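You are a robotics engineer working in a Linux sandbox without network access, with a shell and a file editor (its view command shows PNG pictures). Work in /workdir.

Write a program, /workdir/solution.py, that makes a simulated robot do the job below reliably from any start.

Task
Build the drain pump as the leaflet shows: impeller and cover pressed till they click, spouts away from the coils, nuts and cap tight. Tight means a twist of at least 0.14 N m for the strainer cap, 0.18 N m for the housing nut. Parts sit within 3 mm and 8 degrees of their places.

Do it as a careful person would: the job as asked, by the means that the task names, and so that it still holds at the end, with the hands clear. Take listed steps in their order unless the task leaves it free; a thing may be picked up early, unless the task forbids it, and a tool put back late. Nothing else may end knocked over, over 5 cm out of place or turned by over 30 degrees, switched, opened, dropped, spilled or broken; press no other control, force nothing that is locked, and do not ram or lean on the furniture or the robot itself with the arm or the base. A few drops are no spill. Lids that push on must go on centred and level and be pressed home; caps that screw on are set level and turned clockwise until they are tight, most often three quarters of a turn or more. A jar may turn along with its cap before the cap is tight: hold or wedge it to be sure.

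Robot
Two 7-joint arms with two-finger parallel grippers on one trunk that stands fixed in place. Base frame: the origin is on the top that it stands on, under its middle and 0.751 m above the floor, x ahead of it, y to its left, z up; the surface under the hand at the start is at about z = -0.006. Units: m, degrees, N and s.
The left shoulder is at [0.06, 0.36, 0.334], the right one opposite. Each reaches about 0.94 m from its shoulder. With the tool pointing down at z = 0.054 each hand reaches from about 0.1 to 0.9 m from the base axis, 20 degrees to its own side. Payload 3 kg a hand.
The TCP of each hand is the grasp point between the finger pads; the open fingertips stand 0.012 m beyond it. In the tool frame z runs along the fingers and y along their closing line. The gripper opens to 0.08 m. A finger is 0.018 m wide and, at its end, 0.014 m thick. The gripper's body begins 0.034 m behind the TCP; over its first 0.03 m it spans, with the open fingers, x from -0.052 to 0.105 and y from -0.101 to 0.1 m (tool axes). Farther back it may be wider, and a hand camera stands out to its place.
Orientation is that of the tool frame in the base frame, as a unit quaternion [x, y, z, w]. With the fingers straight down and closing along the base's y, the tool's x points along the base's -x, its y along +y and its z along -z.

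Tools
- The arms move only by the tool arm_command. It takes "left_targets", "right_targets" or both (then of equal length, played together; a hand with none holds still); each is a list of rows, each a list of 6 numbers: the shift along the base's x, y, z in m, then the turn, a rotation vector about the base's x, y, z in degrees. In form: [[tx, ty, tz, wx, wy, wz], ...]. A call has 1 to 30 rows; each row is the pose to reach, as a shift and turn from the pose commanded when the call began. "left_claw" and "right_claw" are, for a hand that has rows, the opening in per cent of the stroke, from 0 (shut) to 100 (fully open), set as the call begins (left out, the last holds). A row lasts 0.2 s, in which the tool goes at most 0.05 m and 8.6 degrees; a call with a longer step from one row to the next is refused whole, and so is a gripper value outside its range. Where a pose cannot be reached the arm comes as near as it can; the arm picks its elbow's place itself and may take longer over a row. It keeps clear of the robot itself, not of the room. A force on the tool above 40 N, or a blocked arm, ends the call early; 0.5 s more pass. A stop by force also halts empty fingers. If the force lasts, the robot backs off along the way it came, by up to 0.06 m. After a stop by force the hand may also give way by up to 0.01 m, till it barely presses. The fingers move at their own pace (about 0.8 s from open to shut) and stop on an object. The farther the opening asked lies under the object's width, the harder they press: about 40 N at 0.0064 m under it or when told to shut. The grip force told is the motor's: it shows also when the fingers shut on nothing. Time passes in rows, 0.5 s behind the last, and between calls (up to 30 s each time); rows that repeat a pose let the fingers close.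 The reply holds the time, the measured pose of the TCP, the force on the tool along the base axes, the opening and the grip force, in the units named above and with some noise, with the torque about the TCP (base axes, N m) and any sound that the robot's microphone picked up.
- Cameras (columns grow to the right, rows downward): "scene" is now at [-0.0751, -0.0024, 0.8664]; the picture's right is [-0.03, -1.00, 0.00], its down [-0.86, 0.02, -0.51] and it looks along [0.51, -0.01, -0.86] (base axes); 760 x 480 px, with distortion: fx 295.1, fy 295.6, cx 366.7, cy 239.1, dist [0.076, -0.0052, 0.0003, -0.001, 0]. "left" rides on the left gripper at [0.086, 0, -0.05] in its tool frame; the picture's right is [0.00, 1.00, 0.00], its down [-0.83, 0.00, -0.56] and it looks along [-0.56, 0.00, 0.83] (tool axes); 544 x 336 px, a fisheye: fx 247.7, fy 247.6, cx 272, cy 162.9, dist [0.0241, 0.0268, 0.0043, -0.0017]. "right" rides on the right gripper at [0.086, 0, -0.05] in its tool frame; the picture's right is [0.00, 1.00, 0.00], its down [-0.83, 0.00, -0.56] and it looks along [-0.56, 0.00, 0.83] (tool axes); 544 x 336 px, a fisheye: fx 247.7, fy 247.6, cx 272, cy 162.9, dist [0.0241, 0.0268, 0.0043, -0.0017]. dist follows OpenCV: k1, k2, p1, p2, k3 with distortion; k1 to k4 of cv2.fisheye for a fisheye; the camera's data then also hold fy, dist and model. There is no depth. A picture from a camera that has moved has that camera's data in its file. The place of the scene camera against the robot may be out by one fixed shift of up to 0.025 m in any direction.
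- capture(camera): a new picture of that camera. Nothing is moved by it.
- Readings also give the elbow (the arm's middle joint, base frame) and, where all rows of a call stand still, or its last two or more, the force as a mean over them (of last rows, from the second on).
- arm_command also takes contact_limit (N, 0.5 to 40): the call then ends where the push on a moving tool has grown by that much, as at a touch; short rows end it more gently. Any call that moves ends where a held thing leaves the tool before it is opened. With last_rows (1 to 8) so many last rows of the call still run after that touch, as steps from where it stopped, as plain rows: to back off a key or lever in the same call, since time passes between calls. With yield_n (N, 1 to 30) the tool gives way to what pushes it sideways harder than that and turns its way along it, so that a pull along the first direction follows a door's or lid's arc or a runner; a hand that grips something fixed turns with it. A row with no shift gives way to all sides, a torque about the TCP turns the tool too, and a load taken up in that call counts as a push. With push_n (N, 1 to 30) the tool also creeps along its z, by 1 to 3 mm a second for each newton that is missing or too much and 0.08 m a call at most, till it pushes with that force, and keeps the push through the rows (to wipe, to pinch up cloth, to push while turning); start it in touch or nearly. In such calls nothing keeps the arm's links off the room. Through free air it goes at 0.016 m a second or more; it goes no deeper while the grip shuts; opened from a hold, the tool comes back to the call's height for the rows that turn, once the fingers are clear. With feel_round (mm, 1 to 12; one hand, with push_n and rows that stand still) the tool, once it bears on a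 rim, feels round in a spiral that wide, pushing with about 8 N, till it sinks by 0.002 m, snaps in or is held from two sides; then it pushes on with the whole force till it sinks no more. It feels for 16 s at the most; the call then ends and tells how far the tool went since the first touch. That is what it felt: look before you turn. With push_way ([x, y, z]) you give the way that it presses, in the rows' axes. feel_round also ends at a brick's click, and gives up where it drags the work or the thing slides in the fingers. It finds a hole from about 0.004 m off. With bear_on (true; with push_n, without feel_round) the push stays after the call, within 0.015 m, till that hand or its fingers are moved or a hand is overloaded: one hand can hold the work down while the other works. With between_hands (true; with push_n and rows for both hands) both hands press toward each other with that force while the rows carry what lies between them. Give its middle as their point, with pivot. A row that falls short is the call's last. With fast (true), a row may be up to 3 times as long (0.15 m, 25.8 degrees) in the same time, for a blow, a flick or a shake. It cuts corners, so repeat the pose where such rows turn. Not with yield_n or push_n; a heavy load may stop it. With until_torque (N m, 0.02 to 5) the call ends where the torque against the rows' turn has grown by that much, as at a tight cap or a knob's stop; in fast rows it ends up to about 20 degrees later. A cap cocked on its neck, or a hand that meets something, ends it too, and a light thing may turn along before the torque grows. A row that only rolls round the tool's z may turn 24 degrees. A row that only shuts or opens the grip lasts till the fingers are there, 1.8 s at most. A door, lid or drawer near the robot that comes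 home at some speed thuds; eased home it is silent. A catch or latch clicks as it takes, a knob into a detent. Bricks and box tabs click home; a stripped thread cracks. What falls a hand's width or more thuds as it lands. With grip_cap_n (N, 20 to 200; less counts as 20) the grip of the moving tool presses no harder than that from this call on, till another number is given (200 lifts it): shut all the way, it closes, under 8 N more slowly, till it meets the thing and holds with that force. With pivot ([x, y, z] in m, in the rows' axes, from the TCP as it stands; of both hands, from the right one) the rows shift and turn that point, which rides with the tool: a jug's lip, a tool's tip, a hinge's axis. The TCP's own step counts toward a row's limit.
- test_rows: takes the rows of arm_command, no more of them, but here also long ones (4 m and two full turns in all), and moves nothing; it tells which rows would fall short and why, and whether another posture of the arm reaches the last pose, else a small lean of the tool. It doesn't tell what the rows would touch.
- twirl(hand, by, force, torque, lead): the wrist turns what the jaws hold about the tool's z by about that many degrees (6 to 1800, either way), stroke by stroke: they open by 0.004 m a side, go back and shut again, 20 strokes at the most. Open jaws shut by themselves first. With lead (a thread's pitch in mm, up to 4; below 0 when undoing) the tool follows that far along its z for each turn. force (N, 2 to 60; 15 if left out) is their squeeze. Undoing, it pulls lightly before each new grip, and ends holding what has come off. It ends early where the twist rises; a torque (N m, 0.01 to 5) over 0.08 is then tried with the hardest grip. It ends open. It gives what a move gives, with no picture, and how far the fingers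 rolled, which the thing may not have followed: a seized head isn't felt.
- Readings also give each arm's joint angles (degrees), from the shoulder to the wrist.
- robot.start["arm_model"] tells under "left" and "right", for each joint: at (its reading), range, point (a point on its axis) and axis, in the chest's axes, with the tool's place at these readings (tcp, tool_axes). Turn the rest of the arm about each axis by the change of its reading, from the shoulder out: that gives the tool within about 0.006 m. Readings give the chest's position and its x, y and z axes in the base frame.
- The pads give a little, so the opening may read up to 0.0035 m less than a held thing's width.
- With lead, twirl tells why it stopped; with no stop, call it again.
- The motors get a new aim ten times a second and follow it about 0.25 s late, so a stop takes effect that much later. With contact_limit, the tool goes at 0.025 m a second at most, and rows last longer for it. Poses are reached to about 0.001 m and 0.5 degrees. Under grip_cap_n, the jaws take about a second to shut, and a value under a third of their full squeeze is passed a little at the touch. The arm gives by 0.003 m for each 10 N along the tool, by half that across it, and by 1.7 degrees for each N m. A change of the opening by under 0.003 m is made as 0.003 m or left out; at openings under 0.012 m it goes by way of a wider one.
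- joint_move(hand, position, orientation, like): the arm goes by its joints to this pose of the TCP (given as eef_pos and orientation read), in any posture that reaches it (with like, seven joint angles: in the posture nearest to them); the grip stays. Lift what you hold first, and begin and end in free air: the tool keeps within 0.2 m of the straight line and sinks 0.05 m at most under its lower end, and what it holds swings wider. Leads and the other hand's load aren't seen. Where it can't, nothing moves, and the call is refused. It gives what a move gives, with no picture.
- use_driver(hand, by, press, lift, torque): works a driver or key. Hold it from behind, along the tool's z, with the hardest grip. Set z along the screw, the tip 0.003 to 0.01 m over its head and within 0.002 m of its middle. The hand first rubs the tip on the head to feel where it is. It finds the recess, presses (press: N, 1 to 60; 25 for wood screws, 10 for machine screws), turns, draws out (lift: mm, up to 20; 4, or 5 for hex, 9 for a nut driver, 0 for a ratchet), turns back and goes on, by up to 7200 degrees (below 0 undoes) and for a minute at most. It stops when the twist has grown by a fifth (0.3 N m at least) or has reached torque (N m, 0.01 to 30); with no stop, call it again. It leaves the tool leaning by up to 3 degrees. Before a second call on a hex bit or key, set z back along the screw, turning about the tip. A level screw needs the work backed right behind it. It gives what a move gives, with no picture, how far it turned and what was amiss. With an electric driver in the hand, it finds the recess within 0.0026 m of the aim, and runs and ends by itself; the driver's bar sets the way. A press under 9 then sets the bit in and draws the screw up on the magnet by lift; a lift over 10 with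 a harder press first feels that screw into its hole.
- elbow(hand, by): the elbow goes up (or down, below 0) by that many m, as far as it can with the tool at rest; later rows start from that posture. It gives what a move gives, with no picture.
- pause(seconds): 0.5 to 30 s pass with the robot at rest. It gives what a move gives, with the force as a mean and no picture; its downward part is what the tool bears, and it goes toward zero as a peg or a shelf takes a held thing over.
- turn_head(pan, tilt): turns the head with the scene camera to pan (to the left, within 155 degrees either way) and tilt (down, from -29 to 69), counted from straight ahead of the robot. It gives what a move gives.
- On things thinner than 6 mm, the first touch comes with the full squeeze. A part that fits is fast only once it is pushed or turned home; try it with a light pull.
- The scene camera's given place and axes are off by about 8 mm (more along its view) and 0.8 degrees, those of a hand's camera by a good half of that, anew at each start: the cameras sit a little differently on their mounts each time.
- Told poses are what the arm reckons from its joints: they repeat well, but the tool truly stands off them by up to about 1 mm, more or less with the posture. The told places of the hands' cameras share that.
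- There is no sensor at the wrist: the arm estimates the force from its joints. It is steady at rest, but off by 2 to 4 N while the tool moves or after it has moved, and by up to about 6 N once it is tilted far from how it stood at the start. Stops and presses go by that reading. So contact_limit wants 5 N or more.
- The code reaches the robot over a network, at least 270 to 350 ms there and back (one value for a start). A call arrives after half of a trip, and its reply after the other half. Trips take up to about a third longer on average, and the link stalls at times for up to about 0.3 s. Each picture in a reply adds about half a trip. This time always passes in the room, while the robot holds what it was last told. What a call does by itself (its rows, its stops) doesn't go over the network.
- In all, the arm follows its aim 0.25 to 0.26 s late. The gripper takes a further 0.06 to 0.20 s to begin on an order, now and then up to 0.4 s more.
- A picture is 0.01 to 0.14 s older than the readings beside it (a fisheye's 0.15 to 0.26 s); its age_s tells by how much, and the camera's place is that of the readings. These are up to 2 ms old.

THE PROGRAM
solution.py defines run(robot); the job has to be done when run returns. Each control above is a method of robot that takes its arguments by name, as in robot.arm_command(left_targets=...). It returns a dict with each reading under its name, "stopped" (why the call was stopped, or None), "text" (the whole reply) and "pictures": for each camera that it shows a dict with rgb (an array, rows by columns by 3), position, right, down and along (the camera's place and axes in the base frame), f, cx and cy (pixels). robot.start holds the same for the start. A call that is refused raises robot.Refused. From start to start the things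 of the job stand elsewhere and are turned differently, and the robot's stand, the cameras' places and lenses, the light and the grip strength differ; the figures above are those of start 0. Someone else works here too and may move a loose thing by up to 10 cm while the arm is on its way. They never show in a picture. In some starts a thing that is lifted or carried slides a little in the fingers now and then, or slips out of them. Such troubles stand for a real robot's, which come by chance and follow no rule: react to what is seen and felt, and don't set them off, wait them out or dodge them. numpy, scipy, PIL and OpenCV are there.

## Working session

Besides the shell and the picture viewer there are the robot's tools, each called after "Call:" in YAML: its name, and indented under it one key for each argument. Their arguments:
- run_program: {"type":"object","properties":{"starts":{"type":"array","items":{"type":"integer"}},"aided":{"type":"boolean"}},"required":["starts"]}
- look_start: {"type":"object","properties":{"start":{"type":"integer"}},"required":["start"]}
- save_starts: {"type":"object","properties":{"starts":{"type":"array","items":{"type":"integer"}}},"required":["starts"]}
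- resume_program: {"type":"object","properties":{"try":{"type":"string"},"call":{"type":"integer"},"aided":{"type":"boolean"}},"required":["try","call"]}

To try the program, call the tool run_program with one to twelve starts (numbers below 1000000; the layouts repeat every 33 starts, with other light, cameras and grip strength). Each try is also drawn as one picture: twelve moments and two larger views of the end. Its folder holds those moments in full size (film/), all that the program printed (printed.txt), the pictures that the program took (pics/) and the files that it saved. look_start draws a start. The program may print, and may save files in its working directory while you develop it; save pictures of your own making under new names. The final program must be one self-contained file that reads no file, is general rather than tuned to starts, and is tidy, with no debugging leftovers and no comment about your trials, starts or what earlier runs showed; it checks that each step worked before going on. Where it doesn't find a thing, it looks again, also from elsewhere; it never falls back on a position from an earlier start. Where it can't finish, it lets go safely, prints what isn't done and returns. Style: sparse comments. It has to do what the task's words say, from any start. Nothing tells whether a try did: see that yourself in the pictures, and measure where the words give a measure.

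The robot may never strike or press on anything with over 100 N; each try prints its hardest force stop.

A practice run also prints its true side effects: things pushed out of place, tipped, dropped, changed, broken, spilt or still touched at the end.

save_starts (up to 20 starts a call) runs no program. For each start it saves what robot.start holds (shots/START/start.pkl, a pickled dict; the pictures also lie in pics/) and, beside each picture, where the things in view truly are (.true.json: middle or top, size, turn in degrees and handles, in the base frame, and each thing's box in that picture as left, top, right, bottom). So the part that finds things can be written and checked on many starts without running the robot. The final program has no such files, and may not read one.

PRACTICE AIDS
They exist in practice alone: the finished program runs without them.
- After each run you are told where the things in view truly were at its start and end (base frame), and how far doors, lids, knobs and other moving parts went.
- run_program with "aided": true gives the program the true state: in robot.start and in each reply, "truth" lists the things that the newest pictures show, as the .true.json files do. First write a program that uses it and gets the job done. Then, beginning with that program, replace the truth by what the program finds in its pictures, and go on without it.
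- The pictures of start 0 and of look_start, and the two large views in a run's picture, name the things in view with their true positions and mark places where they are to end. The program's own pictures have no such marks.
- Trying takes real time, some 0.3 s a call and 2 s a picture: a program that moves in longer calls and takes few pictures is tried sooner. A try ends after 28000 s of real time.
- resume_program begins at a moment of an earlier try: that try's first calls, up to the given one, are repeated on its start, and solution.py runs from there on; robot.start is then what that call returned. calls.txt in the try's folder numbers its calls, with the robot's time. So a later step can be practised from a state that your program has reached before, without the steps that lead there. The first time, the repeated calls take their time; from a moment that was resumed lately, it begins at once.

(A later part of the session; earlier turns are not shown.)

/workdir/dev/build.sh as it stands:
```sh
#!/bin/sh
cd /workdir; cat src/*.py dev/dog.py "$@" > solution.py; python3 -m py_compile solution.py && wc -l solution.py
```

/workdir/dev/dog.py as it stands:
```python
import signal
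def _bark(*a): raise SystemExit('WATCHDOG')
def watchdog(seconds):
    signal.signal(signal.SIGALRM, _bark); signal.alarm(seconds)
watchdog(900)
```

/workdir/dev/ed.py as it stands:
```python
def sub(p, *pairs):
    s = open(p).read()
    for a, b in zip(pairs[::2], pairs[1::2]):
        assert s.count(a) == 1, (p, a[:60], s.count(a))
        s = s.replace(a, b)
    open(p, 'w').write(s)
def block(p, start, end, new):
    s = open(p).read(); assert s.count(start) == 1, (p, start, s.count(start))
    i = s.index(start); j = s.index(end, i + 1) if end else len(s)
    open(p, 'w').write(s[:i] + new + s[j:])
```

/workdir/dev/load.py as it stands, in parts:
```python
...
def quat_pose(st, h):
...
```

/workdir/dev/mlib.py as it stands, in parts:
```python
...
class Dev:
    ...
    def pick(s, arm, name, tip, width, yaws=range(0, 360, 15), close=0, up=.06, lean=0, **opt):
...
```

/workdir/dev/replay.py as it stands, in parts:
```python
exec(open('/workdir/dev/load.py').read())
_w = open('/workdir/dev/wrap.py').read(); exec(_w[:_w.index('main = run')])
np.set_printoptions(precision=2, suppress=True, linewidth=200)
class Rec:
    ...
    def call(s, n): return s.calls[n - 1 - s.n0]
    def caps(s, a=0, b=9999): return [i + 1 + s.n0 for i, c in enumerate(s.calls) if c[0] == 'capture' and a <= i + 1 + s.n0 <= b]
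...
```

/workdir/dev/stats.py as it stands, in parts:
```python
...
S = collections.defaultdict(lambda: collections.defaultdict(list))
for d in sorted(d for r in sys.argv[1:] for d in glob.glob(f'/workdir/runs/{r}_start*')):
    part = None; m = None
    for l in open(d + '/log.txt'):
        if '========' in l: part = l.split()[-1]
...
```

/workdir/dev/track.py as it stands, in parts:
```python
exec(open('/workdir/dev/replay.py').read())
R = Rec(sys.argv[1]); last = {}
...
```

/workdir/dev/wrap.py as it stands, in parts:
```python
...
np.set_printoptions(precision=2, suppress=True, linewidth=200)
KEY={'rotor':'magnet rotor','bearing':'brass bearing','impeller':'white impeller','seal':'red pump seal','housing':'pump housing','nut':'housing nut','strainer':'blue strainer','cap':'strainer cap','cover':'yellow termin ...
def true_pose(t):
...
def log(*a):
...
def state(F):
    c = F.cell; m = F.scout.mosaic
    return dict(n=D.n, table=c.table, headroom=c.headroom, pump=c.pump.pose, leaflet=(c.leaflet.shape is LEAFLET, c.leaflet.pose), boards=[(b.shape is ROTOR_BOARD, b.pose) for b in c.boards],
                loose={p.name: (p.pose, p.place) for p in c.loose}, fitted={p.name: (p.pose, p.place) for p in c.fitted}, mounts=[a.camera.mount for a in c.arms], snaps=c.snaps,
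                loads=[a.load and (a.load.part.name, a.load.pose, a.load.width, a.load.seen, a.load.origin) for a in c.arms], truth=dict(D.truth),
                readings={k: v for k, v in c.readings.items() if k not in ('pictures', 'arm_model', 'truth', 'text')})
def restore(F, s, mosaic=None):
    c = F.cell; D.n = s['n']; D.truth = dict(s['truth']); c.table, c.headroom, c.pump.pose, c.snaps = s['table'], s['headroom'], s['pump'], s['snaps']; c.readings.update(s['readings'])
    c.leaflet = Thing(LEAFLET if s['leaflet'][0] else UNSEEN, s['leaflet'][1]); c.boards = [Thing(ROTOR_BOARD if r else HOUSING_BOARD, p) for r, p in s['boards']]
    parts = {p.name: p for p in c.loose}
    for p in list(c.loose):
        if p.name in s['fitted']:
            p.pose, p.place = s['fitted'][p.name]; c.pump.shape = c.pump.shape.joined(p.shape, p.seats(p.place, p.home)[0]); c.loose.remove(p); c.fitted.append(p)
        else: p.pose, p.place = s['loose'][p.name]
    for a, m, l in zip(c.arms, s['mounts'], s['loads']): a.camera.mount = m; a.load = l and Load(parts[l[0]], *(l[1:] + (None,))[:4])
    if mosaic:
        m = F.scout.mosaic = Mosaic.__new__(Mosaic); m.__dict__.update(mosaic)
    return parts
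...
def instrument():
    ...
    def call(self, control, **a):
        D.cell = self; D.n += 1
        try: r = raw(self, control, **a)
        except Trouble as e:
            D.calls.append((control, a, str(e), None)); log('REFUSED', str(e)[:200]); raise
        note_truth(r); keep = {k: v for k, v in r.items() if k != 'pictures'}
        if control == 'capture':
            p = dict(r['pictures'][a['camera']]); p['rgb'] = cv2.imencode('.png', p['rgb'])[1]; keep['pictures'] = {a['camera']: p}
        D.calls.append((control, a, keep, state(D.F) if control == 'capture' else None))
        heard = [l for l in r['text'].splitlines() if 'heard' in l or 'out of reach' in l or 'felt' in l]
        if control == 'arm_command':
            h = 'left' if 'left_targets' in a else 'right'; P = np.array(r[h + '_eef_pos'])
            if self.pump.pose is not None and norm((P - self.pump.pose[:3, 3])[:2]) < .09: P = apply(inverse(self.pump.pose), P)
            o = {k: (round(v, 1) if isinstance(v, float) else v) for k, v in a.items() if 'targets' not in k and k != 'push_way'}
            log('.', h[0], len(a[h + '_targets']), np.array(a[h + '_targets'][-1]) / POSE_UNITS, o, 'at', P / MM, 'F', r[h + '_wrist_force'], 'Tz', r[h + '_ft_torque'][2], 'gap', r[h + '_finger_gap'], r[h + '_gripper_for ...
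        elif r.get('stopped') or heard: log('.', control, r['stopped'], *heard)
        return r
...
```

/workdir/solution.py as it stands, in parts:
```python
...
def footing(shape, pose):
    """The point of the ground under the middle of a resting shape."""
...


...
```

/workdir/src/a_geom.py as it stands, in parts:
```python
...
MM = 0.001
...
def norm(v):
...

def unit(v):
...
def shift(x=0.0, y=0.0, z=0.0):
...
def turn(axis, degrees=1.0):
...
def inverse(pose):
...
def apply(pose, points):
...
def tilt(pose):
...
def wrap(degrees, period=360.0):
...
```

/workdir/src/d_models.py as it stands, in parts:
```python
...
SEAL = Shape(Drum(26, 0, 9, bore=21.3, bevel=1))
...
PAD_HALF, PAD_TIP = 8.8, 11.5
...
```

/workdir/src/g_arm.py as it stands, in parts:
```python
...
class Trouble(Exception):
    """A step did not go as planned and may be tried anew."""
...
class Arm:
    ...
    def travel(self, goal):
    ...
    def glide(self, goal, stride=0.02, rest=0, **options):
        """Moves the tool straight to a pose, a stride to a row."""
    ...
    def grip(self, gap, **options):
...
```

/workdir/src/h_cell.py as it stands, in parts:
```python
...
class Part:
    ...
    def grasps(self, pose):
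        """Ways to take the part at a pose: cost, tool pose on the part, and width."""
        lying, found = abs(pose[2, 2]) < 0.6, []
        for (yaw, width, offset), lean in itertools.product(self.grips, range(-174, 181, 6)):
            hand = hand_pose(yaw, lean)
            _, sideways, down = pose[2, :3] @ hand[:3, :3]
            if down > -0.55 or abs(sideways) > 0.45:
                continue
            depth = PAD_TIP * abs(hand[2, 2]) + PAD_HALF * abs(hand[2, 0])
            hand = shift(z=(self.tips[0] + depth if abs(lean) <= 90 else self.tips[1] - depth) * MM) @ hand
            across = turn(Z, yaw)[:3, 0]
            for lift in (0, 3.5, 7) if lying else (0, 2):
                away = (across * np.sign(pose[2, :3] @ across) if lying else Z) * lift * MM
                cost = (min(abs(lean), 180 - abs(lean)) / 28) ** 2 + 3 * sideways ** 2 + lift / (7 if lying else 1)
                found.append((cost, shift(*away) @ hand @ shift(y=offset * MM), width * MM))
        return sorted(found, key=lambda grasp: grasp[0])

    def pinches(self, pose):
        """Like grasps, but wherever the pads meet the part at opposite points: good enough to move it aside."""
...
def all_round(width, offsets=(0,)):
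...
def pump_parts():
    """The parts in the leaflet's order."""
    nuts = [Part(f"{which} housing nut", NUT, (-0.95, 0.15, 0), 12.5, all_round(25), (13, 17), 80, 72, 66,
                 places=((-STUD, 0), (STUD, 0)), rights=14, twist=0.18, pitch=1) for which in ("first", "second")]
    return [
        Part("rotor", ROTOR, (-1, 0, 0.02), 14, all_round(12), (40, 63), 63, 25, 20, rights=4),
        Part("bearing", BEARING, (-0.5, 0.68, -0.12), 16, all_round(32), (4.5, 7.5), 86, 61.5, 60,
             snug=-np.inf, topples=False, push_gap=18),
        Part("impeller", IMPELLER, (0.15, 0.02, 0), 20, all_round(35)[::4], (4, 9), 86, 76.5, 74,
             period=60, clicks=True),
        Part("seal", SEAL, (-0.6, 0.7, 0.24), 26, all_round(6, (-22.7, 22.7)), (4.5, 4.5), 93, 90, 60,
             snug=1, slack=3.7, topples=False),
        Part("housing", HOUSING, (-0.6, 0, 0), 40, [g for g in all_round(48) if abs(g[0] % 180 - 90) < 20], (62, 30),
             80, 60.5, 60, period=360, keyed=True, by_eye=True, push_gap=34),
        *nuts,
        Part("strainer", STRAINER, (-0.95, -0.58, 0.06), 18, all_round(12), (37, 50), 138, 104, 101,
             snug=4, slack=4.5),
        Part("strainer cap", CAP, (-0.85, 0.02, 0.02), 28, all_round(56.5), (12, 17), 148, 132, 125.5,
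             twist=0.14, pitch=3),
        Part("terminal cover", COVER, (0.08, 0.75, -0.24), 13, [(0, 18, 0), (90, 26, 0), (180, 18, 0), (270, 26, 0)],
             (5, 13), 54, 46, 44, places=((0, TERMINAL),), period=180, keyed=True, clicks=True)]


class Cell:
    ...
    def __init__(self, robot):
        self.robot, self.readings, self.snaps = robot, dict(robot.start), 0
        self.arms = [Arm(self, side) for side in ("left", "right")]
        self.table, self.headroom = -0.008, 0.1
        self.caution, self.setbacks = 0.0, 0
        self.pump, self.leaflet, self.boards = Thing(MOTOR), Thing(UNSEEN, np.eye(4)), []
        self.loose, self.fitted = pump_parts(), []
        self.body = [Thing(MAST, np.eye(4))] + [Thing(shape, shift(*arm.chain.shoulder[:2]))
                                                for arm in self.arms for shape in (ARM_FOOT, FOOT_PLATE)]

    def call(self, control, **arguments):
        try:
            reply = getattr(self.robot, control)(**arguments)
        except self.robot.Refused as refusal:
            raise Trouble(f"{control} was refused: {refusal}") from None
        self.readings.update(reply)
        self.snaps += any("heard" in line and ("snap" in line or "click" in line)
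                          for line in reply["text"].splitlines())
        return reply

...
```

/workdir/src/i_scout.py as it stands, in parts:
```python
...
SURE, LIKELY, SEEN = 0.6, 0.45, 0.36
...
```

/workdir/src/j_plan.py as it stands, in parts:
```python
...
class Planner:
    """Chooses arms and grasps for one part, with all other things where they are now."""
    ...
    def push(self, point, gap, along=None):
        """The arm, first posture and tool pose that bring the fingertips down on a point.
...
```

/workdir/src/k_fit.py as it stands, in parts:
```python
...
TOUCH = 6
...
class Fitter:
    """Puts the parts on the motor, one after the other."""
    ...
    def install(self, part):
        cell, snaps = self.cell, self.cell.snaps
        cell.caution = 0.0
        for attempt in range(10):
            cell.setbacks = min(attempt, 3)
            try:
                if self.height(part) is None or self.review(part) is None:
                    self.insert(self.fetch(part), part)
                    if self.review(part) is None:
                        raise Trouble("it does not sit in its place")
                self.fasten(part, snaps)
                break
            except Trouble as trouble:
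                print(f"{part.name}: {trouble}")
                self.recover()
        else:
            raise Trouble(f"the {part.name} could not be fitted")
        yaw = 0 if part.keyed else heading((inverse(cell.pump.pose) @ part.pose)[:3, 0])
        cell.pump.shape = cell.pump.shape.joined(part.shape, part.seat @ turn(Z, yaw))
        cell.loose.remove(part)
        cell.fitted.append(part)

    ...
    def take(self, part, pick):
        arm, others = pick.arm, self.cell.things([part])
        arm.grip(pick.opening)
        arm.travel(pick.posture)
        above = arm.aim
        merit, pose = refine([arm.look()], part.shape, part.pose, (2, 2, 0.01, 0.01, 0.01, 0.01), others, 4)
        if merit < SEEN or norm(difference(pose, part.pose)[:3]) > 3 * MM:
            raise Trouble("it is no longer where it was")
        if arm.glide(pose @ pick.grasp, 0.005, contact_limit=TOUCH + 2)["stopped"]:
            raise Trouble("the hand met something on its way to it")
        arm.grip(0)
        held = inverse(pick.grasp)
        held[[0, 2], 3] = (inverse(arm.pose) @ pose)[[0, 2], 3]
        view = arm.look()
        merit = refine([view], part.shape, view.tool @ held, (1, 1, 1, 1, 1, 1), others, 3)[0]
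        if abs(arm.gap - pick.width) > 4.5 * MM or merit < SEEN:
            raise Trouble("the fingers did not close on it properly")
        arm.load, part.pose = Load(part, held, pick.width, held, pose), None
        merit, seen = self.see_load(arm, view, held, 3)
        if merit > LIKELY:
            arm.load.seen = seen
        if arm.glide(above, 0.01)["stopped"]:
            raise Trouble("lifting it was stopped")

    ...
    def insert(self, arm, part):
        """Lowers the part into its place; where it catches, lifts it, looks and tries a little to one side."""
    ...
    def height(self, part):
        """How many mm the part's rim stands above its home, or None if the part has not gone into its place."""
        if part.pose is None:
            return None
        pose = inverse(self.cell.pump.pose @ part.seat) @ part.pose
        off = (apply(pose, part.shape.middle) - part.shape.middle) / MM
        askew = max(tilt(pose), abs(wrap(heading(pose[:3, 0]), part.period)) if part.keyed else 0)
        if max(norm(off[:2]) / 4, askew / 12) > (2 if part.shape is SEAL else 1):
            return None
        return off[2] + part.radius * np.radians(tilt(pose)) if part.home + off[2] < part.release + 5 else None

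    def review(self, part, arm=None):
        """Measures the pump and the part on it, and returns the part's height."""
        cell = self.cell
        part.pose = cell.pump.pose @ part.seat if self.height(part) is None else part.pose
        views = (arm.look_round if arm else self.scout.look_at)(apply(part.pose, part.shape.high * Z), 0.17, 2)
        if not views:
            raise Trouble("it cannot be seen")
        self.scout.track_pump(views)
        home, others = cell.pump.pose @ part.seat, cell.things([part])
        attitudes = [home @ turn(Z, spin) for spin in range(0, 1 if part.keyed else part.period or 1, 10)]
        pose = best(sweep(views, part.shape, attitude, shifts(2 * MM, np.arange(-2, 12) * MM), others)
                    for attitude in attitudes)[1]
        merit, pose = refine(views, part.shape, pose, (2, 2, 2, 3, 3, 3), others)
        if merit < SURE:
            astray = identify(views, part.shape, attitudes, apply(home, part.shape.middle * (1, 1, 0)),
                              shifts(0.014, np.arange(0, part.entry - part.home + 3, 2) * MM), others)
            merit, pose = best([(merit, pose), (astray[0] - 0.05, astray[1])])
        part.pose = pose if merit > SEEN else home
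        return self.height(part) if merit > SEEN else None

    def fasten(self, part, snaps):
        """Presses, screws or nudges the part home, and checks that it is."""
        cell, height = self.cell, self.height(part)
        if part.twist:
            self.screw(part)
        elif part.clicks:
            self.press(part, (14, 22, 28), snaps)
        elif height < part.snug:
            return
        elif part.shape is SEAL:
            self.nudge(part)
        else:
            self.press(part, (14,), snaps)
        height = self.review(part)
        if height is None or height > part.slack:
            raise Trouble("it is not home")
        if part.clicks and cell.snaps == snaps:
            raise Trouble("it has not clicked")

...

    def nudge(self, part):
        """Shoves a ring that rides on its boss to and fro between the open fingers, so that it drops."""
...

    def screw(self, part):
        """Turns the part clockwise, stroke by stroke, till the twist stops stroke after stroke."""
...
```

View /tmp/v.png

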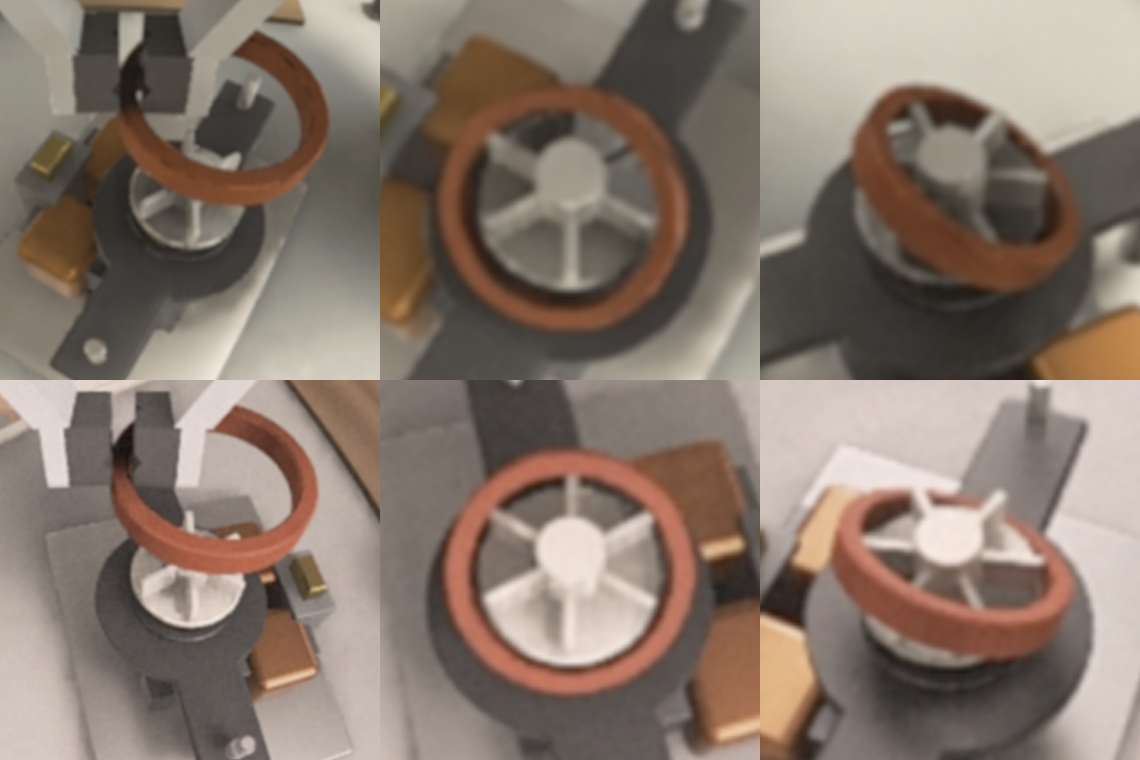

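```bash
cd /workdir; cat > dev/sealstat.py <<'E'
exec(open('/workdir/dev/replay.py').read())
import re
for d in sorted(sum((glob.glob(f'/workdir/runs/{r}_start*') for r in sys.argv[1:]), [])):
    L = open(d + '/log.txt').read()
    if '======== seal' not in L: continue
    L = L[L.index('======== seal'):]; nm = d.split('/')[-1].replace('start', ''); R = Rec(nm)
    m = re.search(r'(\d+) +\d+s +sink ->', L); n = int(m[1]); r = R.call(n)[2]; h = 'left' if 'left_targets' in R.call(n)[1] else 'right'
    T = quat_pose(r, h); tr = {}
    for k in range(n - 8, n + 1):
        if isinstance(R.call(k)[2], dict): tr.update({t['name']: t for t in R.call(k)[2].get('truth') or []})
    n2 = int(re.search(r'(\d+) +\d+s +review ->', L[m.start():])[1]); t2 = {t['name']: t for t in R.call(n2)[2]['truth']}
    c = np.array(tr['red pump seal']['centre']); inh = apply(inverse(T), c) / MM; s = np.sign(inh[1])
    st = R.call(R.caps(0, n)[-1])[3]; l = st['loads'][h == 'right']
    ey = unit(T[:3, 1] * s * (1, 1, 0)); ex = unit(T[:3, 0] * (1, 1, 0)); imp = np.array(t2['white impeller']['centre'])
    off = (c - imp) / MM; end = (np.array(t2['red pump seal']['centre']) - imp) / MM
    print(nm, h[0], 'inhand', inh * (1, s, 1), 'assumed', apply(l[1], SEAL.middle) / MM * (1, s, 1), 'seen', apply(l[3], SEAL.middle) / MM * (1, s, 1), 'off', np.array([off @ ex, off @ ey]).round(1), 'end', np.array([end @ ex, end @ ey]).round(1), t2['red pump seal']['tilt'])
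E
python dev/sealstat.py 032 033
```

```text
032_100 l inhand [-0.13 22.75 13.6 ] assumed [-2.84 22.7  12.63] seen [-0.38 22.38 12.82] off [ 2.2 -0. ] end [ 1.8 -0.9] 31
032_103 r inhand [ 0.22 23.22 11.69] assumed [ 1.13 22.7  12.27] seen [ 1.3  22.96 10.4 ] off [0. 0.] end [0.9 1.8] 6
032_104 r inhand [-0.25 23.39 12.89] assumed [-0.89 22.7  12.43] seen [ 0.07 23.02 10.42] off [0. 0.] end [-0.5 -0.9] 5
032_108 l inhand [-5.4  23.12 12.41] assumed [-5.71 22.7  13.02] seen [-2.79 23.34 10.83] off [0. 0.] end [0. 0.] 2
032_112 r inhand [-0.62 23.24 12.73] assumed [-1.27 22.7  12.7 ] seen [-0.65 22.62 12.12] off [0. 0.] end [0.5 0.9] 3
032_117 r inhand [ 0.1  23.17 12.45] assumed [-0.34 22.7  11.58] seen [ 0.34 22.56 10.37] off [0. 0.] end [1.1 2.6] 6
032_118 l inhand [-4.03 23.46 12.95] assumed [-5.34 22.7  13.19] seen [-2.7  22.82 11.  ] off [0.4 0.9] end [0. 0.] 0
032_125 l inhand [-0.24 23.23 13.2 ] assumed [-2.85 22.7  12.74] seen [-1.27 22.89 11.48] off [2.2 0.4] end [-1.6 -1.6] 6
032_126 r inhand [-0.21 22.91 13.21] assumed [-1.42 22.7  12.58] seen [ 0.52 22.83 11.58] off [1.  0.2] end [-0.2  1. ] 2
032_131 l inhand [-6.86 23.45 12.9 ] assumed [-7.37 22.7  12.21] seen [-5.92 22.96 10.71] off [0.9 0.5] end [0. 0.] 0
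033_101 l inhand [-3.97 23.05 13.38] assumed [-4.01 22.7  12.86] seen [-2.24 22.86 11.27] off [0. 0.] end [-0.8 -0.6] 3
033_105 l inhand [-0.42 22.1  13.39] assumed [-2.55 22.7  12.81] seen [-0.24 23.07 12.51] off [ 2.8 -0.5] end [ 1.4 -0.3] 30
033_107 r inhand [ 0.94 22.43 10.86] assumed [-0.24 22.7  11.54] seen [ 1.73 23.3   8.23] off [1.2 1.6] end [ 0.8 -0.6] 5
033_109 l inhand [-4.81 23.7  12.61] assumed [-4.4  22.7  13.42] seen [-1.41 22.63 12.29] off [0.9 0.5] end [0.9 0.5] 5
033_110 l inhand [-3.6  22.72 14.07] assumed [-4.53 22.7  13.12] seen [-2.46 23.21 11.76] off [1.1 0.9] end [0.1 1. ] 5
033_111 r inhand [-0.91 23.17 11.37] assumed [-1.47 22.7  12.35] seen [-0.23 22.31 10.97] off [0. 0.] end [3.1 0.5] 5
033_113 l inhand [ 0.35 22.01 13.68] assumed [-3.03 22.7  13.29] seen [-0.39 22.37 11.79] off [ 3.2 -0.3] end [ 4.6 -2. ] 34
033_120 l inhand [-3.48 23.5  12.82] assumed [-4.49 22.7  13.22] seen [-1.99 23.17 11.3 ] off [2.  1.1] end [0. 0.] 1
033_121 r inhand [ 0.54 23.5  12.38] assumed [-1.22 22.7  12.6 ] seen [-0.72 22.42 11.84] off [1.3 0.7] end [ 0.7 -1.3] 6
033_125 l inhand [-1.13 22.65 12.2 ] assumed [-2.81 22.7  12.72] seen [-1.28 22.7  11.48] off [0. 0.] end [-2.9  0.9] 6
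033_130 r inhand [-0.1  22.86 12.22] assumed [-1.47 22.7  12.6 ] seen [ 0.41 22.91 10.5 ] off [1.4 0.3] end [-1.7  1.1] 6
033_137 r inhand [-0.14 22.34 12.71] assumed [-1.2  22.7  12.66] seen [ 0.75 23.26 11.58] off [ 1.  -0.3] end [0.3 1. ] 5
```

```bash
cd /workdir; python - <<'E'
import sys; sys.path.insert(0,'dev')
from ed import *
block('src/h_cell.py', "            depth = PAD_TIP * abs(hand[2, 2])", "        return sorted(found, key=lambda grasp: grasp[0])\n\n    def pinches", '''            depth = PAD_TIP * abs(hand[2, 2]) + PAD_HALF * abs(hand[2, 0])
            hand = shift(z=(self.tips[0] + depth if abs(lean) <= 90 else self.tips[1] - depth) * MM) @ hand
            if offset:  # a ring that is held by its wall centres itself on the fingertips
                hand = shift(*-PAD_TIP * MM * hand[:2, 2]) @ hand @ shift(y=offset * MM)
            across = turn(Z, yaw)[:3, 0]
            cost = (min(abs(lean), 180 - abs(lean)) / (10 if offset else 28)) ** 2 + 3 * sideways ** 2
            for lift in (0, 3.5, 7) if lying else (0, 2):
                away = (across * np.sign(pose[2, :3] @ across) if lying else Z) * lift * MM
                found.append((cost + lift / (7 if lying else 1), shift(*away) @ hand, width * MM))
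''')
sub('src/h_cell.py', "all_round(6, (-22.7, 22.7)), (4.5, 4.5), 93, 90, 60,", "all_round(6, (-23, 23)), (3.5, 5.5), 93, 90.5, 60,")
sub('src/k_fit.py', '''        held = inverse(pick.grasp)
        held[[0, 2], 3] = (inverse(arm.pose) @ pose)[[0, 2], 3]
''', '''        held, free = inverse(pick.grasp), [2] if part.shape is SEAL else [0, 2]
        held[free, 3] = (inverse(arm.pose) @ pose)[free, 3]
''',
"        if max(norm(off[:2]) / 4, askew / 12) > (2 if part.shape is SEAL else 1):", "        if norm(off[:2]) > 9 if part.shape is SEAL else norm(off[:2]) > 4 or askew > 12:",
'''        if merit < SURE:
            astray''', '''        if merit < SURE:
            attitudes += [turn(Z, a) @ turn(Y, 30) for a in range(0, 360, 20) if part.shape is SEAL]
            astray''')
block('src/k_fit.py', "    def fasten(self", "    def nudge(", '''    def fasten(self, part):
        """Presses, screws or nudges the part home, and checks that it is."""
        height, top = self.height(part), apply(part.pose, part.shape.high * Z)
        if part.twist:
            self.screw(part)
        elif part.clicks:
            self.press(part, top, -Z, (14, 22, 28))
        elif height < part.snug:
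            return
        elif part.shape is not SEAL:
            self.press(part, top, -Z, (14,))
        elif tilt(part.pose) < 15:
            self.nudge(part)
        else:
            high_side = unit(Z - part.pose[2, 2] * part.pose[:3, 2])
            self.press(part, top + part.radius * MM * high_side, unit(high_side - 1.4 * Z), (8,))
        height = self.review(part)
        if height is None or height > part.slack:
            raise Trouble("it is not home")
        if part.clicks and not self.cell.clicked:
            raise Trouble("it has not clicked")

    def press(self, part, point, way, forces):
        """Presses on a point of the part, harder and harder till it clicks."""
        arm, posture, pose = Planner(self.scout, part).push(point, part.push_gap * MM)
        arm.grip(part.push_gap * MM)
        arm.travel(posture)
        above = arm.aim
        if arm.glide(shift(z=4 * MM) @ pose, 0.005, contact_limit=TOUCH)["stopped"]:
            raise Trouble("the fingers met something above it")
        for force in forces:
            arm.glide(shift(*0.018 * way) @ pose, 0.8 * MM, contact_limit=force)
            arm.glide(shift(z=pose[2, 3] + 2 * MM - arm.aim[2, 3]) @ arm.aim, 0.005)
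            if self.cell.clicked:
                break
        arm.glide(above, 0.01)

''')
sub('src/k_fit.py', '''        cell, snaps = self.cell, self.cell.snaps
        cell.caution = 0.0
''', '''        cell = self.cell
        cell.caution, cell.clicked = 0.0, False
''', "self.fasten(part, snaps)", "self.fasten(part)")
sub('src/h_cell.py', "self.robot, self.readings, self.snaps = robot, dict(robot.start), 0", "self.robot, self.readings, self.clicked = robot, dict(robot.start), False",
'''        self.snaps += any("heard" in line and ("snap" in line or "click" in line)
                          for line''', '''        self.clicked |= any("heard" in line and ("snap" in line or "click" in line)
                            for line''')
s=open('dev/wrap.py').read().replace('snaps=c.snaps','snaps=c.clicked').replace("c.pump.pose, c.snaps =","c.pump.pose, c.clicked ="); open('dev/wrap.py','w').write(s)
E
grep -h -o "heard.*" runs/03[23]*/log.txt | sort | uniq -c | sort -rn | head -20
cat > dev/res.sh <<'E'
#!/bin/sh
# usage: res.sh 033_start113 261 count
cat > /tmp/res.py <<F
def main(robot):
    d = pickle.load(open('/workdir/runs/$1/rec.pkl', 'rb'))
    F = Fitter(types.SimpleNamespace(start=d['start'])); F.cell.robot = robot
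    restore(F, d['calls'][$2 - 1 - d['n0'] * (d['n0'] > 1)][3], d['mosaic'])
    for a in F.cell.arms: a.aim = a.pose
    for part in list(F.cell.loose)[:${3:-1}]: F.install(part)
F
/workdir/dev/build.sh dev/wrap.py /tmp/res.py
E
chmod +x dev/res.sh; dev/res.sh 033_start113 261 1; sed -n 259,263p runs/033_start113/calls.txt | cut -c1-100
```

```text
     41 heard: snap
      4 heard: thud
2131 solution.py
259 574.0 s capture
260 578.8 s joint_move
261 579.2 s capture
262 581.5 s joint_move
263 581.9 s capture
```

Call:
resume_program:
  try: "runs/033_start113"
  call: 261
  aided: true

```text
start 113: the program ran to its end; ended at 876 s after 143 calls; force stops 0; side effects: none; picture: runs/034_start113/film.png
truly, at the start (base frame, m): pump motor middle [0.308, -0.219, 0.035], turned 83.0 degrees; magnet rotor middle [0.47, -0.048, 0.005], turned 91.0 degrees; brass bearing middle [0.414, 0.178, 0.001], turned -161.0 degrees; red pump seal middle [0.302, 0.106, 0.007], turned 92.0 degrees; pump housing middle [0.501, -0.527, 0.042], turned 38.0 degrees; blue strainer middle [0.418, 0.036, 0.028], turned -123.0 degrees; white impeller middle [0.286, -0.044, 0.012], turned -36.0 degrees; strainer cap middle [0.487, -0.358, 0.016], turned 122.0 degrees; housing nut middle [0.259, -0.501, 0.006], turned 115.0 degrees; housing nut middle [0.199, -0.489, 0.006], turned 3.0 degrees; yellow terminal cover middle [0.207, 0.033, 0.012], turned -92.0 degrees; pump leaflet middle [0.642, -0.065, 0.127], turned -85.0 degrees; housing board middle [0.411, -0.476, -0.001], turned -68.0 degrees; rotor board middle [0.305, 0.025, 0.005], turned -89.0 degrees
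truly, at the end (base frame, m): pump motor middle [0.308, -0.219, 0.035], turned 83.0 degrees; brass bearing middle [0.296, -0.218, 0.061], turned 161.0 degrees; red pump seal middle [0.297, -0.213, 0.075], turned 55.0 degrees; pump housing middle [0.501, -0.527, 0.042], turned 38.0 degrees; blue strainer middle [0.418, 0.036, 0.028], turned -123.0 degrees; white impeller middle [0.296, -0.217, 0.078], turned -67.0 degrees; housing nut middle [0.259, -0.501, 0.006], turned 115.0 degrees; housing nut middle [0.199, -0.489, 0.006], turned 3.0 degrees; yellow terminal cover middle [0.207, 0.033, 0.012], turned -92.0 degrees; rotor board middle [0.305, 0.025, 0.005], turned -89.0 degrees; housing board middle [0.411, -0.476, -0.001], turned -68.0 degrees; pump leaflet middle [0.642, -0.065, 0.127], turned -85.0 degrees
seal: it is not home
seal: it is not home
seal: it is not home
seal: the fingers met something above it
seal: it is not home
seal: it is not home
seal: it is not home
seal: it is not home
seal: it is not home
seal: it is not home
File "solution.py", line 2131, in main
    for part in list(F.cell.loose)[:1]: F.install(part)
                                        ~~~~~~~~~^^^^^^
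  File "solution.py", line 2058, in g
    try: r = f(self, *a, **k)
             ~^^^^^^^^^^^^^^^
  File "solution.py", line 1719, in install
    raise Trouble(f"the {part.name} could not be fitted")
<run_path>.Trouble: the seal could not be fitted
```

```bash
cd /workdir; python dev/lg.py 034_113 0 999 m | cut -c1-200; dev/res.sh 033_start105 225 1
```

```text
261 install ======== seal
265 review -> 30.0 err [0.16 -0.53 0.52] tilt 32.7/34 yaw 79.9/50.0 TRUE on pump [4.49 0.14 75.5] home 60 tilt 34 yaw -33.0
265 press
266  l 1 [0 0 0 0 0 0.] {claw: 0.0} at [-18.3 8.5 194.8] F [-0.3 0.3 -1.0] Tz -0.0 gap 0.0 22.1
268  l 9 [0 -0 -43 0 -0 0.] {cl: 6} at [-15.3 -0.1 113.1] F [1.5 0.9 1.7] Tz -0.0 gap 0.0 22.4
269  l 27 [-1.1 -12.5 -16.8 -0 0 0.] {cl: 8} at [-24.4 -1.3 107.6] F [-0.4 0.7 0.4] Tz 0.0 gap 0.0 22.7 TOUCH19 
275 review -> 30.6 err [-0.46 -0.21 0.78] tilt 33.5/34 yaw 79.9/50.0 TRUE on pump [4.61 -0.85 75.5] home 60 tilt 34 yaw -33.0
275 recover
276  l 1 [0 0 0 0 0 0.] {claw: 11.3} at [5.0 -10 180.6] F [0.5 -0.1 -0.9] Tz -0.0 gap 0.0099 0.0
280 review -> 30.5 err [-0.2 -0.11 0.69] tilt 33.3/34 yaw 55.0/50.0 TRUE on pump [4.61 -0.85 75.5] home 60 tilt 34 yaw -33.0
280 press
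281  l 1 [0 0 0 0 0 0.] {claw: 0.0} at [-11.1 7.6 178.8] F [1.3 0.3 1.1] Tz -0.0 gap 0.0 23.7
283  l 9 [0 -0 -43 0 -0 0.] {cl: 6} at [-14.9 -1.4 113.7] F [0.0 0.5 -0.2] Tz 0.0 gap 0.0 23.3
284  l 27 [-1.2 -12.5 -16.8 -0 0 0.] {cl: 8} at [-23.9 -1.7 107.9] F [-0.1 1.2 0.5] Tz -0.0 gap 0.0 23.2 TOUCH17 
290 review -> 30.6 err [-0.27 -0.1 0.74] tilt 33.6/34 yaw 59.1/51.0 TRUE on pump [4.61 -0.85 75.5] home 60 tilt 34 yaw -32.0
290 recover
291  l 1 [0 0 0 0 0 0.] {claw: 11.3} at [8.7 -19.8 179.0] F [0.4 -1.0 -0.6] Tz -0.0 gap 0.0099 0.0
295 review -> 31.0 err [-0.36 -0.04 1.06] tilt 33.6/34 yaw 57.2/51.0 TRUE on pump [4.61 -0.85 75.5] home 60 tilt 34 yaw -32.0
295 press
296  l 1 [0 0 0 0 0 0.] {claw: 0.0} at [-5.5 14.0 179.4] F [0.9 0.8 -2.5] Tz -0.0 gap 0.0 23.6
298  l 9 [0 -0 -43 0 -0 0.] {cl: 6} at [-14.2 -0.7 114.0] F [2.4 -0.9 1.2] Tz 0.1 gap 0.0 23.0
299  l 27 [-1.5 -12.5 -16.8 -0 0 0.] {cl: 8} at [-24.1 -0.6 107.8] F [-0.1 1.0 0.4] Tz 0.0 gap 0.0 23.3 TOUCH20 
305 review -> 30.2 err [-0.65 0.25 0.32] tilt 33.6/34 yaw 100.2/51.0 TRUE on pump [4.61 -0.85 75.5] home 60 tilt 34 yaw -32.0
305 recover
306  l 1 [0 0 0 0 0 0.] {claw: 11.3} at [5.7 -9.7 180.8] F [0.3 1.1 -1.6] Tz -0.0 gap 0.0099 0.1
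310 review -> 30.4 err [-0.44 0.34 0.52] tilt 33.6/34 yaw 57.3/51.0 TRUE on pump [4.61 -0.85 75.5] home 60 tilt 34 yaw -32.0
310 press
311  l 1 [0 0 0 0 0 0.] {claw: 0.0} at [-10.4 8.7 178.6] F [-1.4 1.7 -0.9] Tz -0.0 gap 0.0 23.2
313  l 9 [0 -0 -43 0 -0 0.] {cl: 6} at [-14.3 -1.1 146.4] F [-1.6 1.8 -1.4] Tz -0.0 gap 0.0 23.6 TOUCH4 
313 press TROUBLE the fingers met something above it
313 recover
314  l 1 [0 0 0 0 0 0.] {claw: 11.3} at [-14.3 -1.1 146.4] F [-1.6 1.8 -1.5] Tz -0.0 gap 0.0099 0.0
318 review -> 31.0 err [-0.69 0.21 0.76] tilt 34.3/34 yaw 102.5/51.0 TRUE on pump [4.61 -0.85 75.5] home 60 tilt 34 yaw -32.0
318 press
319  l 1 [0 0 0 0 0 0.] {claw: 0.0} at [14.7 6.3 180.1] F [1.3 1.5 -1.9] Tz -0.0 gap 0.0 23.4
321  l 9 [0 -0 -43 0 -0 0.] {cl: 6} at [-13.9 -0.3 113.5] F [0.9 0.4 -1.3] Tz 0.0 gap 0.0 23.6
322  l 27 [-1.4 -12.5 -16.8 -0 0 0.] {cl: 8} at [-23.3 -1.0 107.8] F [1.0 -0.2 -0.6] Tz 0.0 gap 0.0 23.3 TOUCH18 
328 review -> 30.3 err [-0.49 -0.49 0.87] tilt 32.5/33 yaw 79.9/52.0 TRUE on pump [5.61 -0.73 75.5] home 60 tilt 33 yaw -31.0
328 recover
329  l 1 [0 0 0 0 0 0.] {claw: 11.3} at [9.8 -9.4 180.5] F [0.7 -0.3 -1.1] Tz 0.0 gap 0.0099 0.0
333 review -> 30.4 err [-0.36 -0.34 0.94] tilt 32.6/33 yaw 79.9/52.0 TRUE on pump [5.61 -0.73 75.5] home 60 tilt 33 yaw -31.0
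333 press
334  l 1 [0 0 0 0 0 0.] {claw: 0.0} at [-11.3 0 179.5] F [1.9 -1.3 -1.7] Tz -0.0 gap 0.0 22.8
336  l 9 [0 -0 -43 0 0 -0.] {cl: 6} at [-14.1 -0.3 114.0] F [0.3 0.4 -1.3] Tz -0.0 gap 0.0 23.6
337  l 27 [-1.4 -12.5 -16.8 -0 -0 0.] {cl: 8} at [-23.5 -0.5 107.7] F [2.0 -0.2 -0.7] Tz -0.0 gap 0.0 23.3 TOUCH18 
343 review -> 30.0 err [-0.45 0 0.42] tilt 33.0/34 yaw 100.1/52.0 TRUE on pump [4.61 -0.85 75.5] home 60 tilt 34 yaw -31.0
343 recover
344  l 1 [0 0 0 0 0 0.] {claw: 11.3} at [14.3 6.7 180.6] F [0.8 -0.9 0.0] Tz -0.0 gap 0.0099 0.2
348 review -> 30.2 err [-0.34 -0.04 0.28] tilt 33.5/34 yaw 99.7/52.0 TRUE on pump [4.61 -0.85 75.5] home 60 tilt 34 yaw -31.0
348 press
349  l 1 [0 0 0 0 0 0.] {claw: 0.0} at [1.7 18.0 178.3] F [0.9 0.2 -1.8] Tz 0.0 gap 0.0 23.7
351  l 9 [0 -0 -43 0 -0 0.] {cl: 6} at [-14.9 -1.1 113.6] F [0.0 0.1 -1.2] Tz 0.0 gap 0.0 23.2
352  l 27 [-1.2 -12.5 -16.8 -0 -0 0.] {cl: 8} at [-22.8 -1.1 107.7] F [1.7 -1.0 0.7] Tz 0.0 gap 0.0 23.7 TOUCH15 
358 review -> 30.4 err [-0.58 -0.55 0.42] tilt 33.7/34 yaw 79.9/53.0 TRUE on pump [5.61 -0.73 75.5] home 60 tilt 34 yaw -30.0
358 recover
359  l 1 [0 0 0 0 0 0.] {claw: 11.3} at [4.8 -10.5 180.1] F [1.9 -0.2 -4.0] Tz 0.0 gap 0.0099 0.0
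363 review -> 22.8 err [-0.46 -1.49 -1.18] tilt 20.5/34 yaw 57.6/53.0 TRUE on pump [5.61 -0.73 75.5] home 60 tilt 34 yaw -30.0
363 press
364  l 1 [0 0 0 0 0 0.] {claw: 0.0} at [-9.7 8.2 178.7] F [0.5 -0.3 -0.6] Tz -0.0 gap 0.0 23.3
366  l 9 [0 -0 -43 0 0 -0.] {cl: 6} at [-22 9.7 110.3] F [1.0 2.4 5.4] Tz 0.0 gap 0.0 23.2
367  l 27 [-3.8 -11.3 -17.4 -0 0 0.] {cl: 8} at [-27.7 9.2 109.2] F [0.7 -0.1 1.8] Tz -0.0 gap 0.0 22.9 TOUCH12 
373 review -> 32.2 err [-0.3 -0.03 1.51] tilt 35.4/36 yaw 79.8/54.0 TRUE on pump [5.61 -0.73 75.5] home 60 tilt 36 yaw -29.0
373 recover
374  l 1 [0 0 0 0 0 0.] {claw: 11.3} at [-6.5 14.5 177.5] F [0.7 -0.7 -1.2] Tz -0.0 gap 0.0099 0.0
378 review -> 31.6 err [-0.38 -0.19 0.96] tilt 35.1/36 yaw 56.9/54.0 TRUE on pump [5.61 -0.73 75.5] home 60 tilt 36 yaw -29.0
378 press
379  l 1 [0 0 0 0 0 0.] {claw: 0.0} at [9.8 -19.3 179.2] F [1.5 1.0 -0.2] Tz 0.0 gap 0.0 23.4
381  l 9 [0 -0 -43 0 -0 0.] {cl: 6} at [-13.3 -1.5 114.5] F [2.3 1.2 0.0] Tz 0.0 gap 0.0 23.7
382  l 27 [-0.9 -12.6 -16.7 -0 0 -0.] {cl: 8} at [-23.0 -1.8 107.8] F [0.5 1.8 -0.2] Tz 0.1 gap 0.0 23.3 TOUCH19 
388 review -> 30.4 err [-0.51 -0.34 0.35] tilt 33.9/35 yaw 79.9/55.0 TRUE on pump [5.61 -0.73 75.5] home 60 tilt 35 yaw -28.0
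388 recover
389  l 1 [0 0 0 0 0 0.] {claw: 11.3} at [2.3 17.9 179.2] F [-1.1 -0.2 -1.9] Tz 0.0 gap 0.0099 0.1
393 review -> 30.5 err [-0.22 -0.22 0.58] tilt 33.7/35 yaw 100.2/55.0 TRUE on pump [5.61 -0.73 75.5] home 60 tilt 35 yaw -28.0
393 press
394  l 1 [0 0 0 0 0 0.] {claw: 0.0} at [14.0 6.8 180.1] F [0.7 -0.7 -3.0] Tz -0.0 gap 0.0 23.0
396  l 9 [0 -0 -43 0 -0 0.] {cl: 6} at [-14.4 -1.3 113.7] F [1.1 1.9 0.0] Tz 0.0 gap 0.0 23.4
397  l 27 [-0.9 -12.5 -16.8 -0 0 0.] {cl: 8} at [-24.5 -2.2 108.0] F [0.1 -0.4 1.8] Tz 0.0 gap 0.0 22.8 TOUCH21 
403 review -> 30.5 err [-0.51 0.39 0.55] tilt 33.8/34 yaw 54.3/55.0 TRUE on pump [4.61 -0.85 75.5] home 60 tilt 34 yaw -28.0
403 recover
404  l 1 [0 0 0 0 0 0.] {claw: 11.3} at [6.1 -9.9 180.6] F [0.1 0.7 -2.0] Tz -0.0 gap 0.0099 0.2
404 install TROUBLE the seal could not be fitted
404 END 652
2131 solution.py
```

```bash
cd /workdir; python - <<'E'
import sys; sys.path.insert(0,'dev')
from ed import *
block('src/k_fit.py', "    def fasten(self", "    def screw(", '''    def fasten(self, part):
        """Presses, screws or nudges the part home, and checks that it is."""
        if part.twist:
            self.screw(part)
        elif part.clicks:
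            self.press(part, (14, 22, 28))
        elif self.height(part) < part.snug:
            return
        elif part.shape is SEAL:
            self.nudge(part)
        else:
            self.press(part, (14,))
        height = self.review(part)
        if height is None or height > part.slack:
            raise Trouble("it is not home")
        if part.clicks and not self.cell.clicked:
            raise Trouble("it has not clicked")

    def press(self, part, forces):
        """Presses on the part's top, harder and harder till it clicks."""
        top = apply(part.pose, part.shape.high * Z)
        arm, posture, pose = Planner(self.scout, part).push(top, part.push_gap * MM)
        arm.grip(part.push_gap * MM)
        arm.travel(posture)
        above = arm.aim
        if arm.glide(shift(z=4 * MM) @ pose, 0.005, contact_limit=TOUCH + 2)["stopped"]:
            raise Trouble("the fingers met something above it")
        for force in forces:
            arm.glide(shift(z=-0.018) @ pose, 0.8 * MM, contact_limit=force)
            arm.glide(shift(z=2 * MM) @ pose, 0.005)
            if self.cell.clicked:
                break
        arm.glide(above, 0.01)

    def nudge(self, part):
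        """Shoves a ring that has caught on the way down to and fro between the open fingers, so that it drops."""
        play, seat = 9 * MM, (self.cell.pump.pose @ part.seat)[:3, 3]
        point = np.r_[seat[:2], max(footing(part.shape, part.pose)[2], seat[2]) + 2.5 * MM]
        low_side, gap = part.pose[:3, 2] + (part.pose[:3, 3] - seat) / 0.03, 2 * (part.radius * MM + play)
        arm, posture, pose = Planner(self.scout, part).push(point, gap, low_side)
        arm.grip(gap)
        arm.travel(posture)
        above, inward = arm.aim, -np.sign(pose[:3, 1] @ low_side)
        if not arm.glide(pose, 0.004, contact_limit=TOUCH)["stopped"]:
            for shove in (play + (0.7 + tilt(part.pose) / 10) * MM, -play - 0.7 * MM, 0):
                arm.glide(pose @ shift(y=inward * shove), 0.002, contact_limit=TOUCH - 1)
        arm.glide(above, 0.01)

''')
E
dev/res.sh 033_start113 261 1; sed -i 's/for attempt in range(10)/for attempt in range(3)/' solution.py
```

```text
2128 solution.py
```

Call:
resume_program:
  try: "runs/033_start113"
  call: 261
  aided: true

```text
start 113: the program ran to its end; ended at 675 s after 45 calls; force stops 0; side effects: none; picture: runs/035_start113/film.png
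truly, at the start (base frame, m): pump motor middle [0.308, -0.219, 0.035], turned 83.0 degrees; magnet rotor middle [0.47, -0.048, 0.005], turned 91.0 degrees; brass bearing middle [0.414, 0.178, 0.001], turned -161.0 degrees; red pump seal middle [0.302, 0.106, 0.007], turned 92.0 degrees; pump housing middle [0.501, -0.527, 0.042], turned 38.0 degrees; blue strainer middle [0.418, 0.036, 0.028], turned -123.0 degrees; white impeller middle [0.286, -0.044, 0.012], turned -36.0 degrees; strainer cap middle [0.487, -0.358, 0.016], turned 122.0 degrees; housing nut middle [0.259, -0.501, 0.006], turned 115.0 degrees; housing nut middle [0.199, -0.489, 0.006], turned 3.0 degrees; yellow terminal cover middle [0.207, 0.033, 0.012], turned -92.0 degrees; pump leaflet middle [0.642, -0.065, 0.127], turned -85.0 degrees; housing board middle [0.411, -0.476, -0.001], turned -68.0 degrees; rotor board middle [0.305, 0.025, 0.005], turned -89.0 degrees
truly, at the end (base frame, m): pump motor middle [0.308, -0.219, 0.035], turned 83.0 degrees; red pump seal middle [0.294, -0.219, 0.062], turned 47.0 degrees; pump housing middle [0.501, -0.527, 0.042], turned 38.0 degrees; blue strainer middle [0.418, 0.036, 0.028], turned -123.0 degrees; white impeller middle [0.296, -0.217, 0.078], turned -67.0 degrees; strainer cap middle [0.487, -0.358, 0.016], turned 122.0 degrees; housing nut middle [0.259, -0.501, 0.006], turned 115.0 degrees; housing nut middle [0.199, -0.489, 0.006], turned 3.0 degrees; yellow terminal cover middle [0.207, 0.033, 0.012], turned -92.0 degrees; rotor board middle [0.305, 0.025, 0.005], turned -89.0 degrees; housing board middle [0.411, -0.476, -0.001], turned -68.0 degrees; pump leaflet middle [0.642, -0.065, 0.127], turned -85.0 degrees
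seal: it is not home
seal: it is not home
```

```bash
cd /workdir; python dev/lg.py 035_113 0 999 m | cut -c1-200; dev/res.sh 033_start105 225 1; sed -i 's/for attempt in range(10)/for attempt in range(3)/' solution.py
```

```text
261 install ======== seal
265 review -> 30.5 err [0.39 -0.57 0.85] tilt 32.9/34 yaw 86.0/50.0 TRUE on pump [4.49 0.14 75.5] home 60 tilt 34 yaw -33.0
265 nudge
266  l 1 [0 0 0 0 0 0.] {claw: 87.5} at [-18.2 8.5 194.8] F [-0.2 0.4 -1.0] Tz -0.0 gap 0.0702 0.1
268  l 12 [0 -0 -47 0 0 -0.] {cl: 6} at [0.1 -0.1 76.8] F [1.7 0.1 -0.7] Tz 0.0 gap 0.0702 0.0
269  l 7 [-1.2 -12.9 0 -0 -0 0.] {cl: 5} at [-8.0 -1.2 77.4] F [0.5 2.3 -0.3] Tz -0.0 gap 0.0702 0.1 TOUCH6 
270  l 9 [0.7 17.7 -0.9 -0.0 -0.2 0.0] {cl: 5} at [9.2 1.5 75.5] F [-1.1 -2.5 0.8] Tz -0.0 gap 0.0699 0.0 TOUCH9 
271  l 5 [0.3 -9.3 0.9 0.1 0.3 0.0] {cl: 5} at [1.6 0.6 76.1] F [0.7 2.6 -0.3] Tz -0.0 gap 0.0702 0.0 TOUCH5 
276 review -> 30.9 err [0.18 -0.33 1.36] tilt 32.7/33 yaw 79.9/50.0 TRUE on pump [3.5 0.02 75.5] home 60 tilt 33 yaw -33.0
276 recover
280 review -> 30.7 err [0.02 -0.32 1.23] tilt 32.8/33 yaw 79.9/50.0 TRUE on pump [3.5 0.02 75.5] home 60 tilt 33 yaw -33.0
280 nudge
281  l 1 [0 0 0 0 0 0.] {claw: 87.5} at [7.5 -19.0 180.2] F [0.6 0.5 -2.7] Tz -0.0 gap 0.0702 0.1
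283  l 12 [0 -0 -47 0 0 0.] {cl: 6} at [0.1 -0.5 77.2] F [0.6 -0.7 -1.3] Tz 0.0 gap 0.0702 0.0
284  l 7 [3.0 -12.6 0 0 -0 0.] {cl: 5} at [-7.9 -3.2 77.3] F [1.5 2.3 -1.0] Tz 0.0 gap 0.0702 0.1 TOUCH6 
285  l 10 [-4.4 17.7 -0.3 0.0 -0.2 0.0] {cl: 5} at [9.5 4.0 76.9] F [1.5 1.1 -1.0] Tz 0.0 gap 0.0702 0.1
286  l 5 [2.2 -9.4 0 0 -0 0.] {cl: 5} at [0.0 0.1 76.5] F [0.3 2.0 -1.4] Tz 0.0 gap 0.0702 0.0
291 review -> 30.6 err [-0.34 -0.24 1.19] tilt 32.6/33 yaw 99.5/50.0 TRUE on pump [2.51 -0.1 75.5] home 60 tilt 33 yaw -33.0
291 recover
295 review -> 30.4 err [-0.02 -0.18 1.35] tilt 31.7/33 yaw 79.9/50.0 TRUE on pump [2.51 -0.1 75.5] home 60 tilt 33 yaw -33.0
295 nudge
296  l 1 [0 0 0 0 0 0.] {claw: 87.5} at [-1.0 19.1 179.9] F [-0.6 1.4 -3.0] Tz -0.0 gap 0.0702 0.1
298  l 12 [0 -0 -47 0 0 -0.] {cl: 6} at [0.0 -0.1 77.9] F [0.0 0.5 -0.7] Tz -0.0 gap 0.0702 0.1
299  l 7 [-1.2 -12.8 0 -0 -0 -0.] {cl: 5} at [-10.3 -0.6 78.8] F [0.5 3.1 -0.1] Tz 0.0 gap 0.0697 0.0 TOUCH7 
300  l 11 [1.5 20.0 -1.3 0.3 0.1 0.1] {cl: 5} at [3.3 1.0 76.8] F [-0.1 2.2 -0.6] Tz 0.0 gap 0.0702 0.0 TOUCH9 
301  l 2 [0.6 -3.4 0.6 -0.3 0.2 0.1] {cl: 5} at [-0.5 -0.4 77.3] F [0.5 2.3 -1.5] Tz 0.0 gap 0.0702 0.1
306 review -> 1.7 err [-0.6 -0.16 -0.03] tilt 0.2/6 yaw 82.5/47.0 TRUE on pump [-1.71 1.4 62.5] home 60 tilt 6 yaw -36.0
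306 install -> DONE seal TRUE on pump [-1.71 1.4 62.5] home 60 tilt 6 yaw -36.0
306 END 78
2128 solution.py
```

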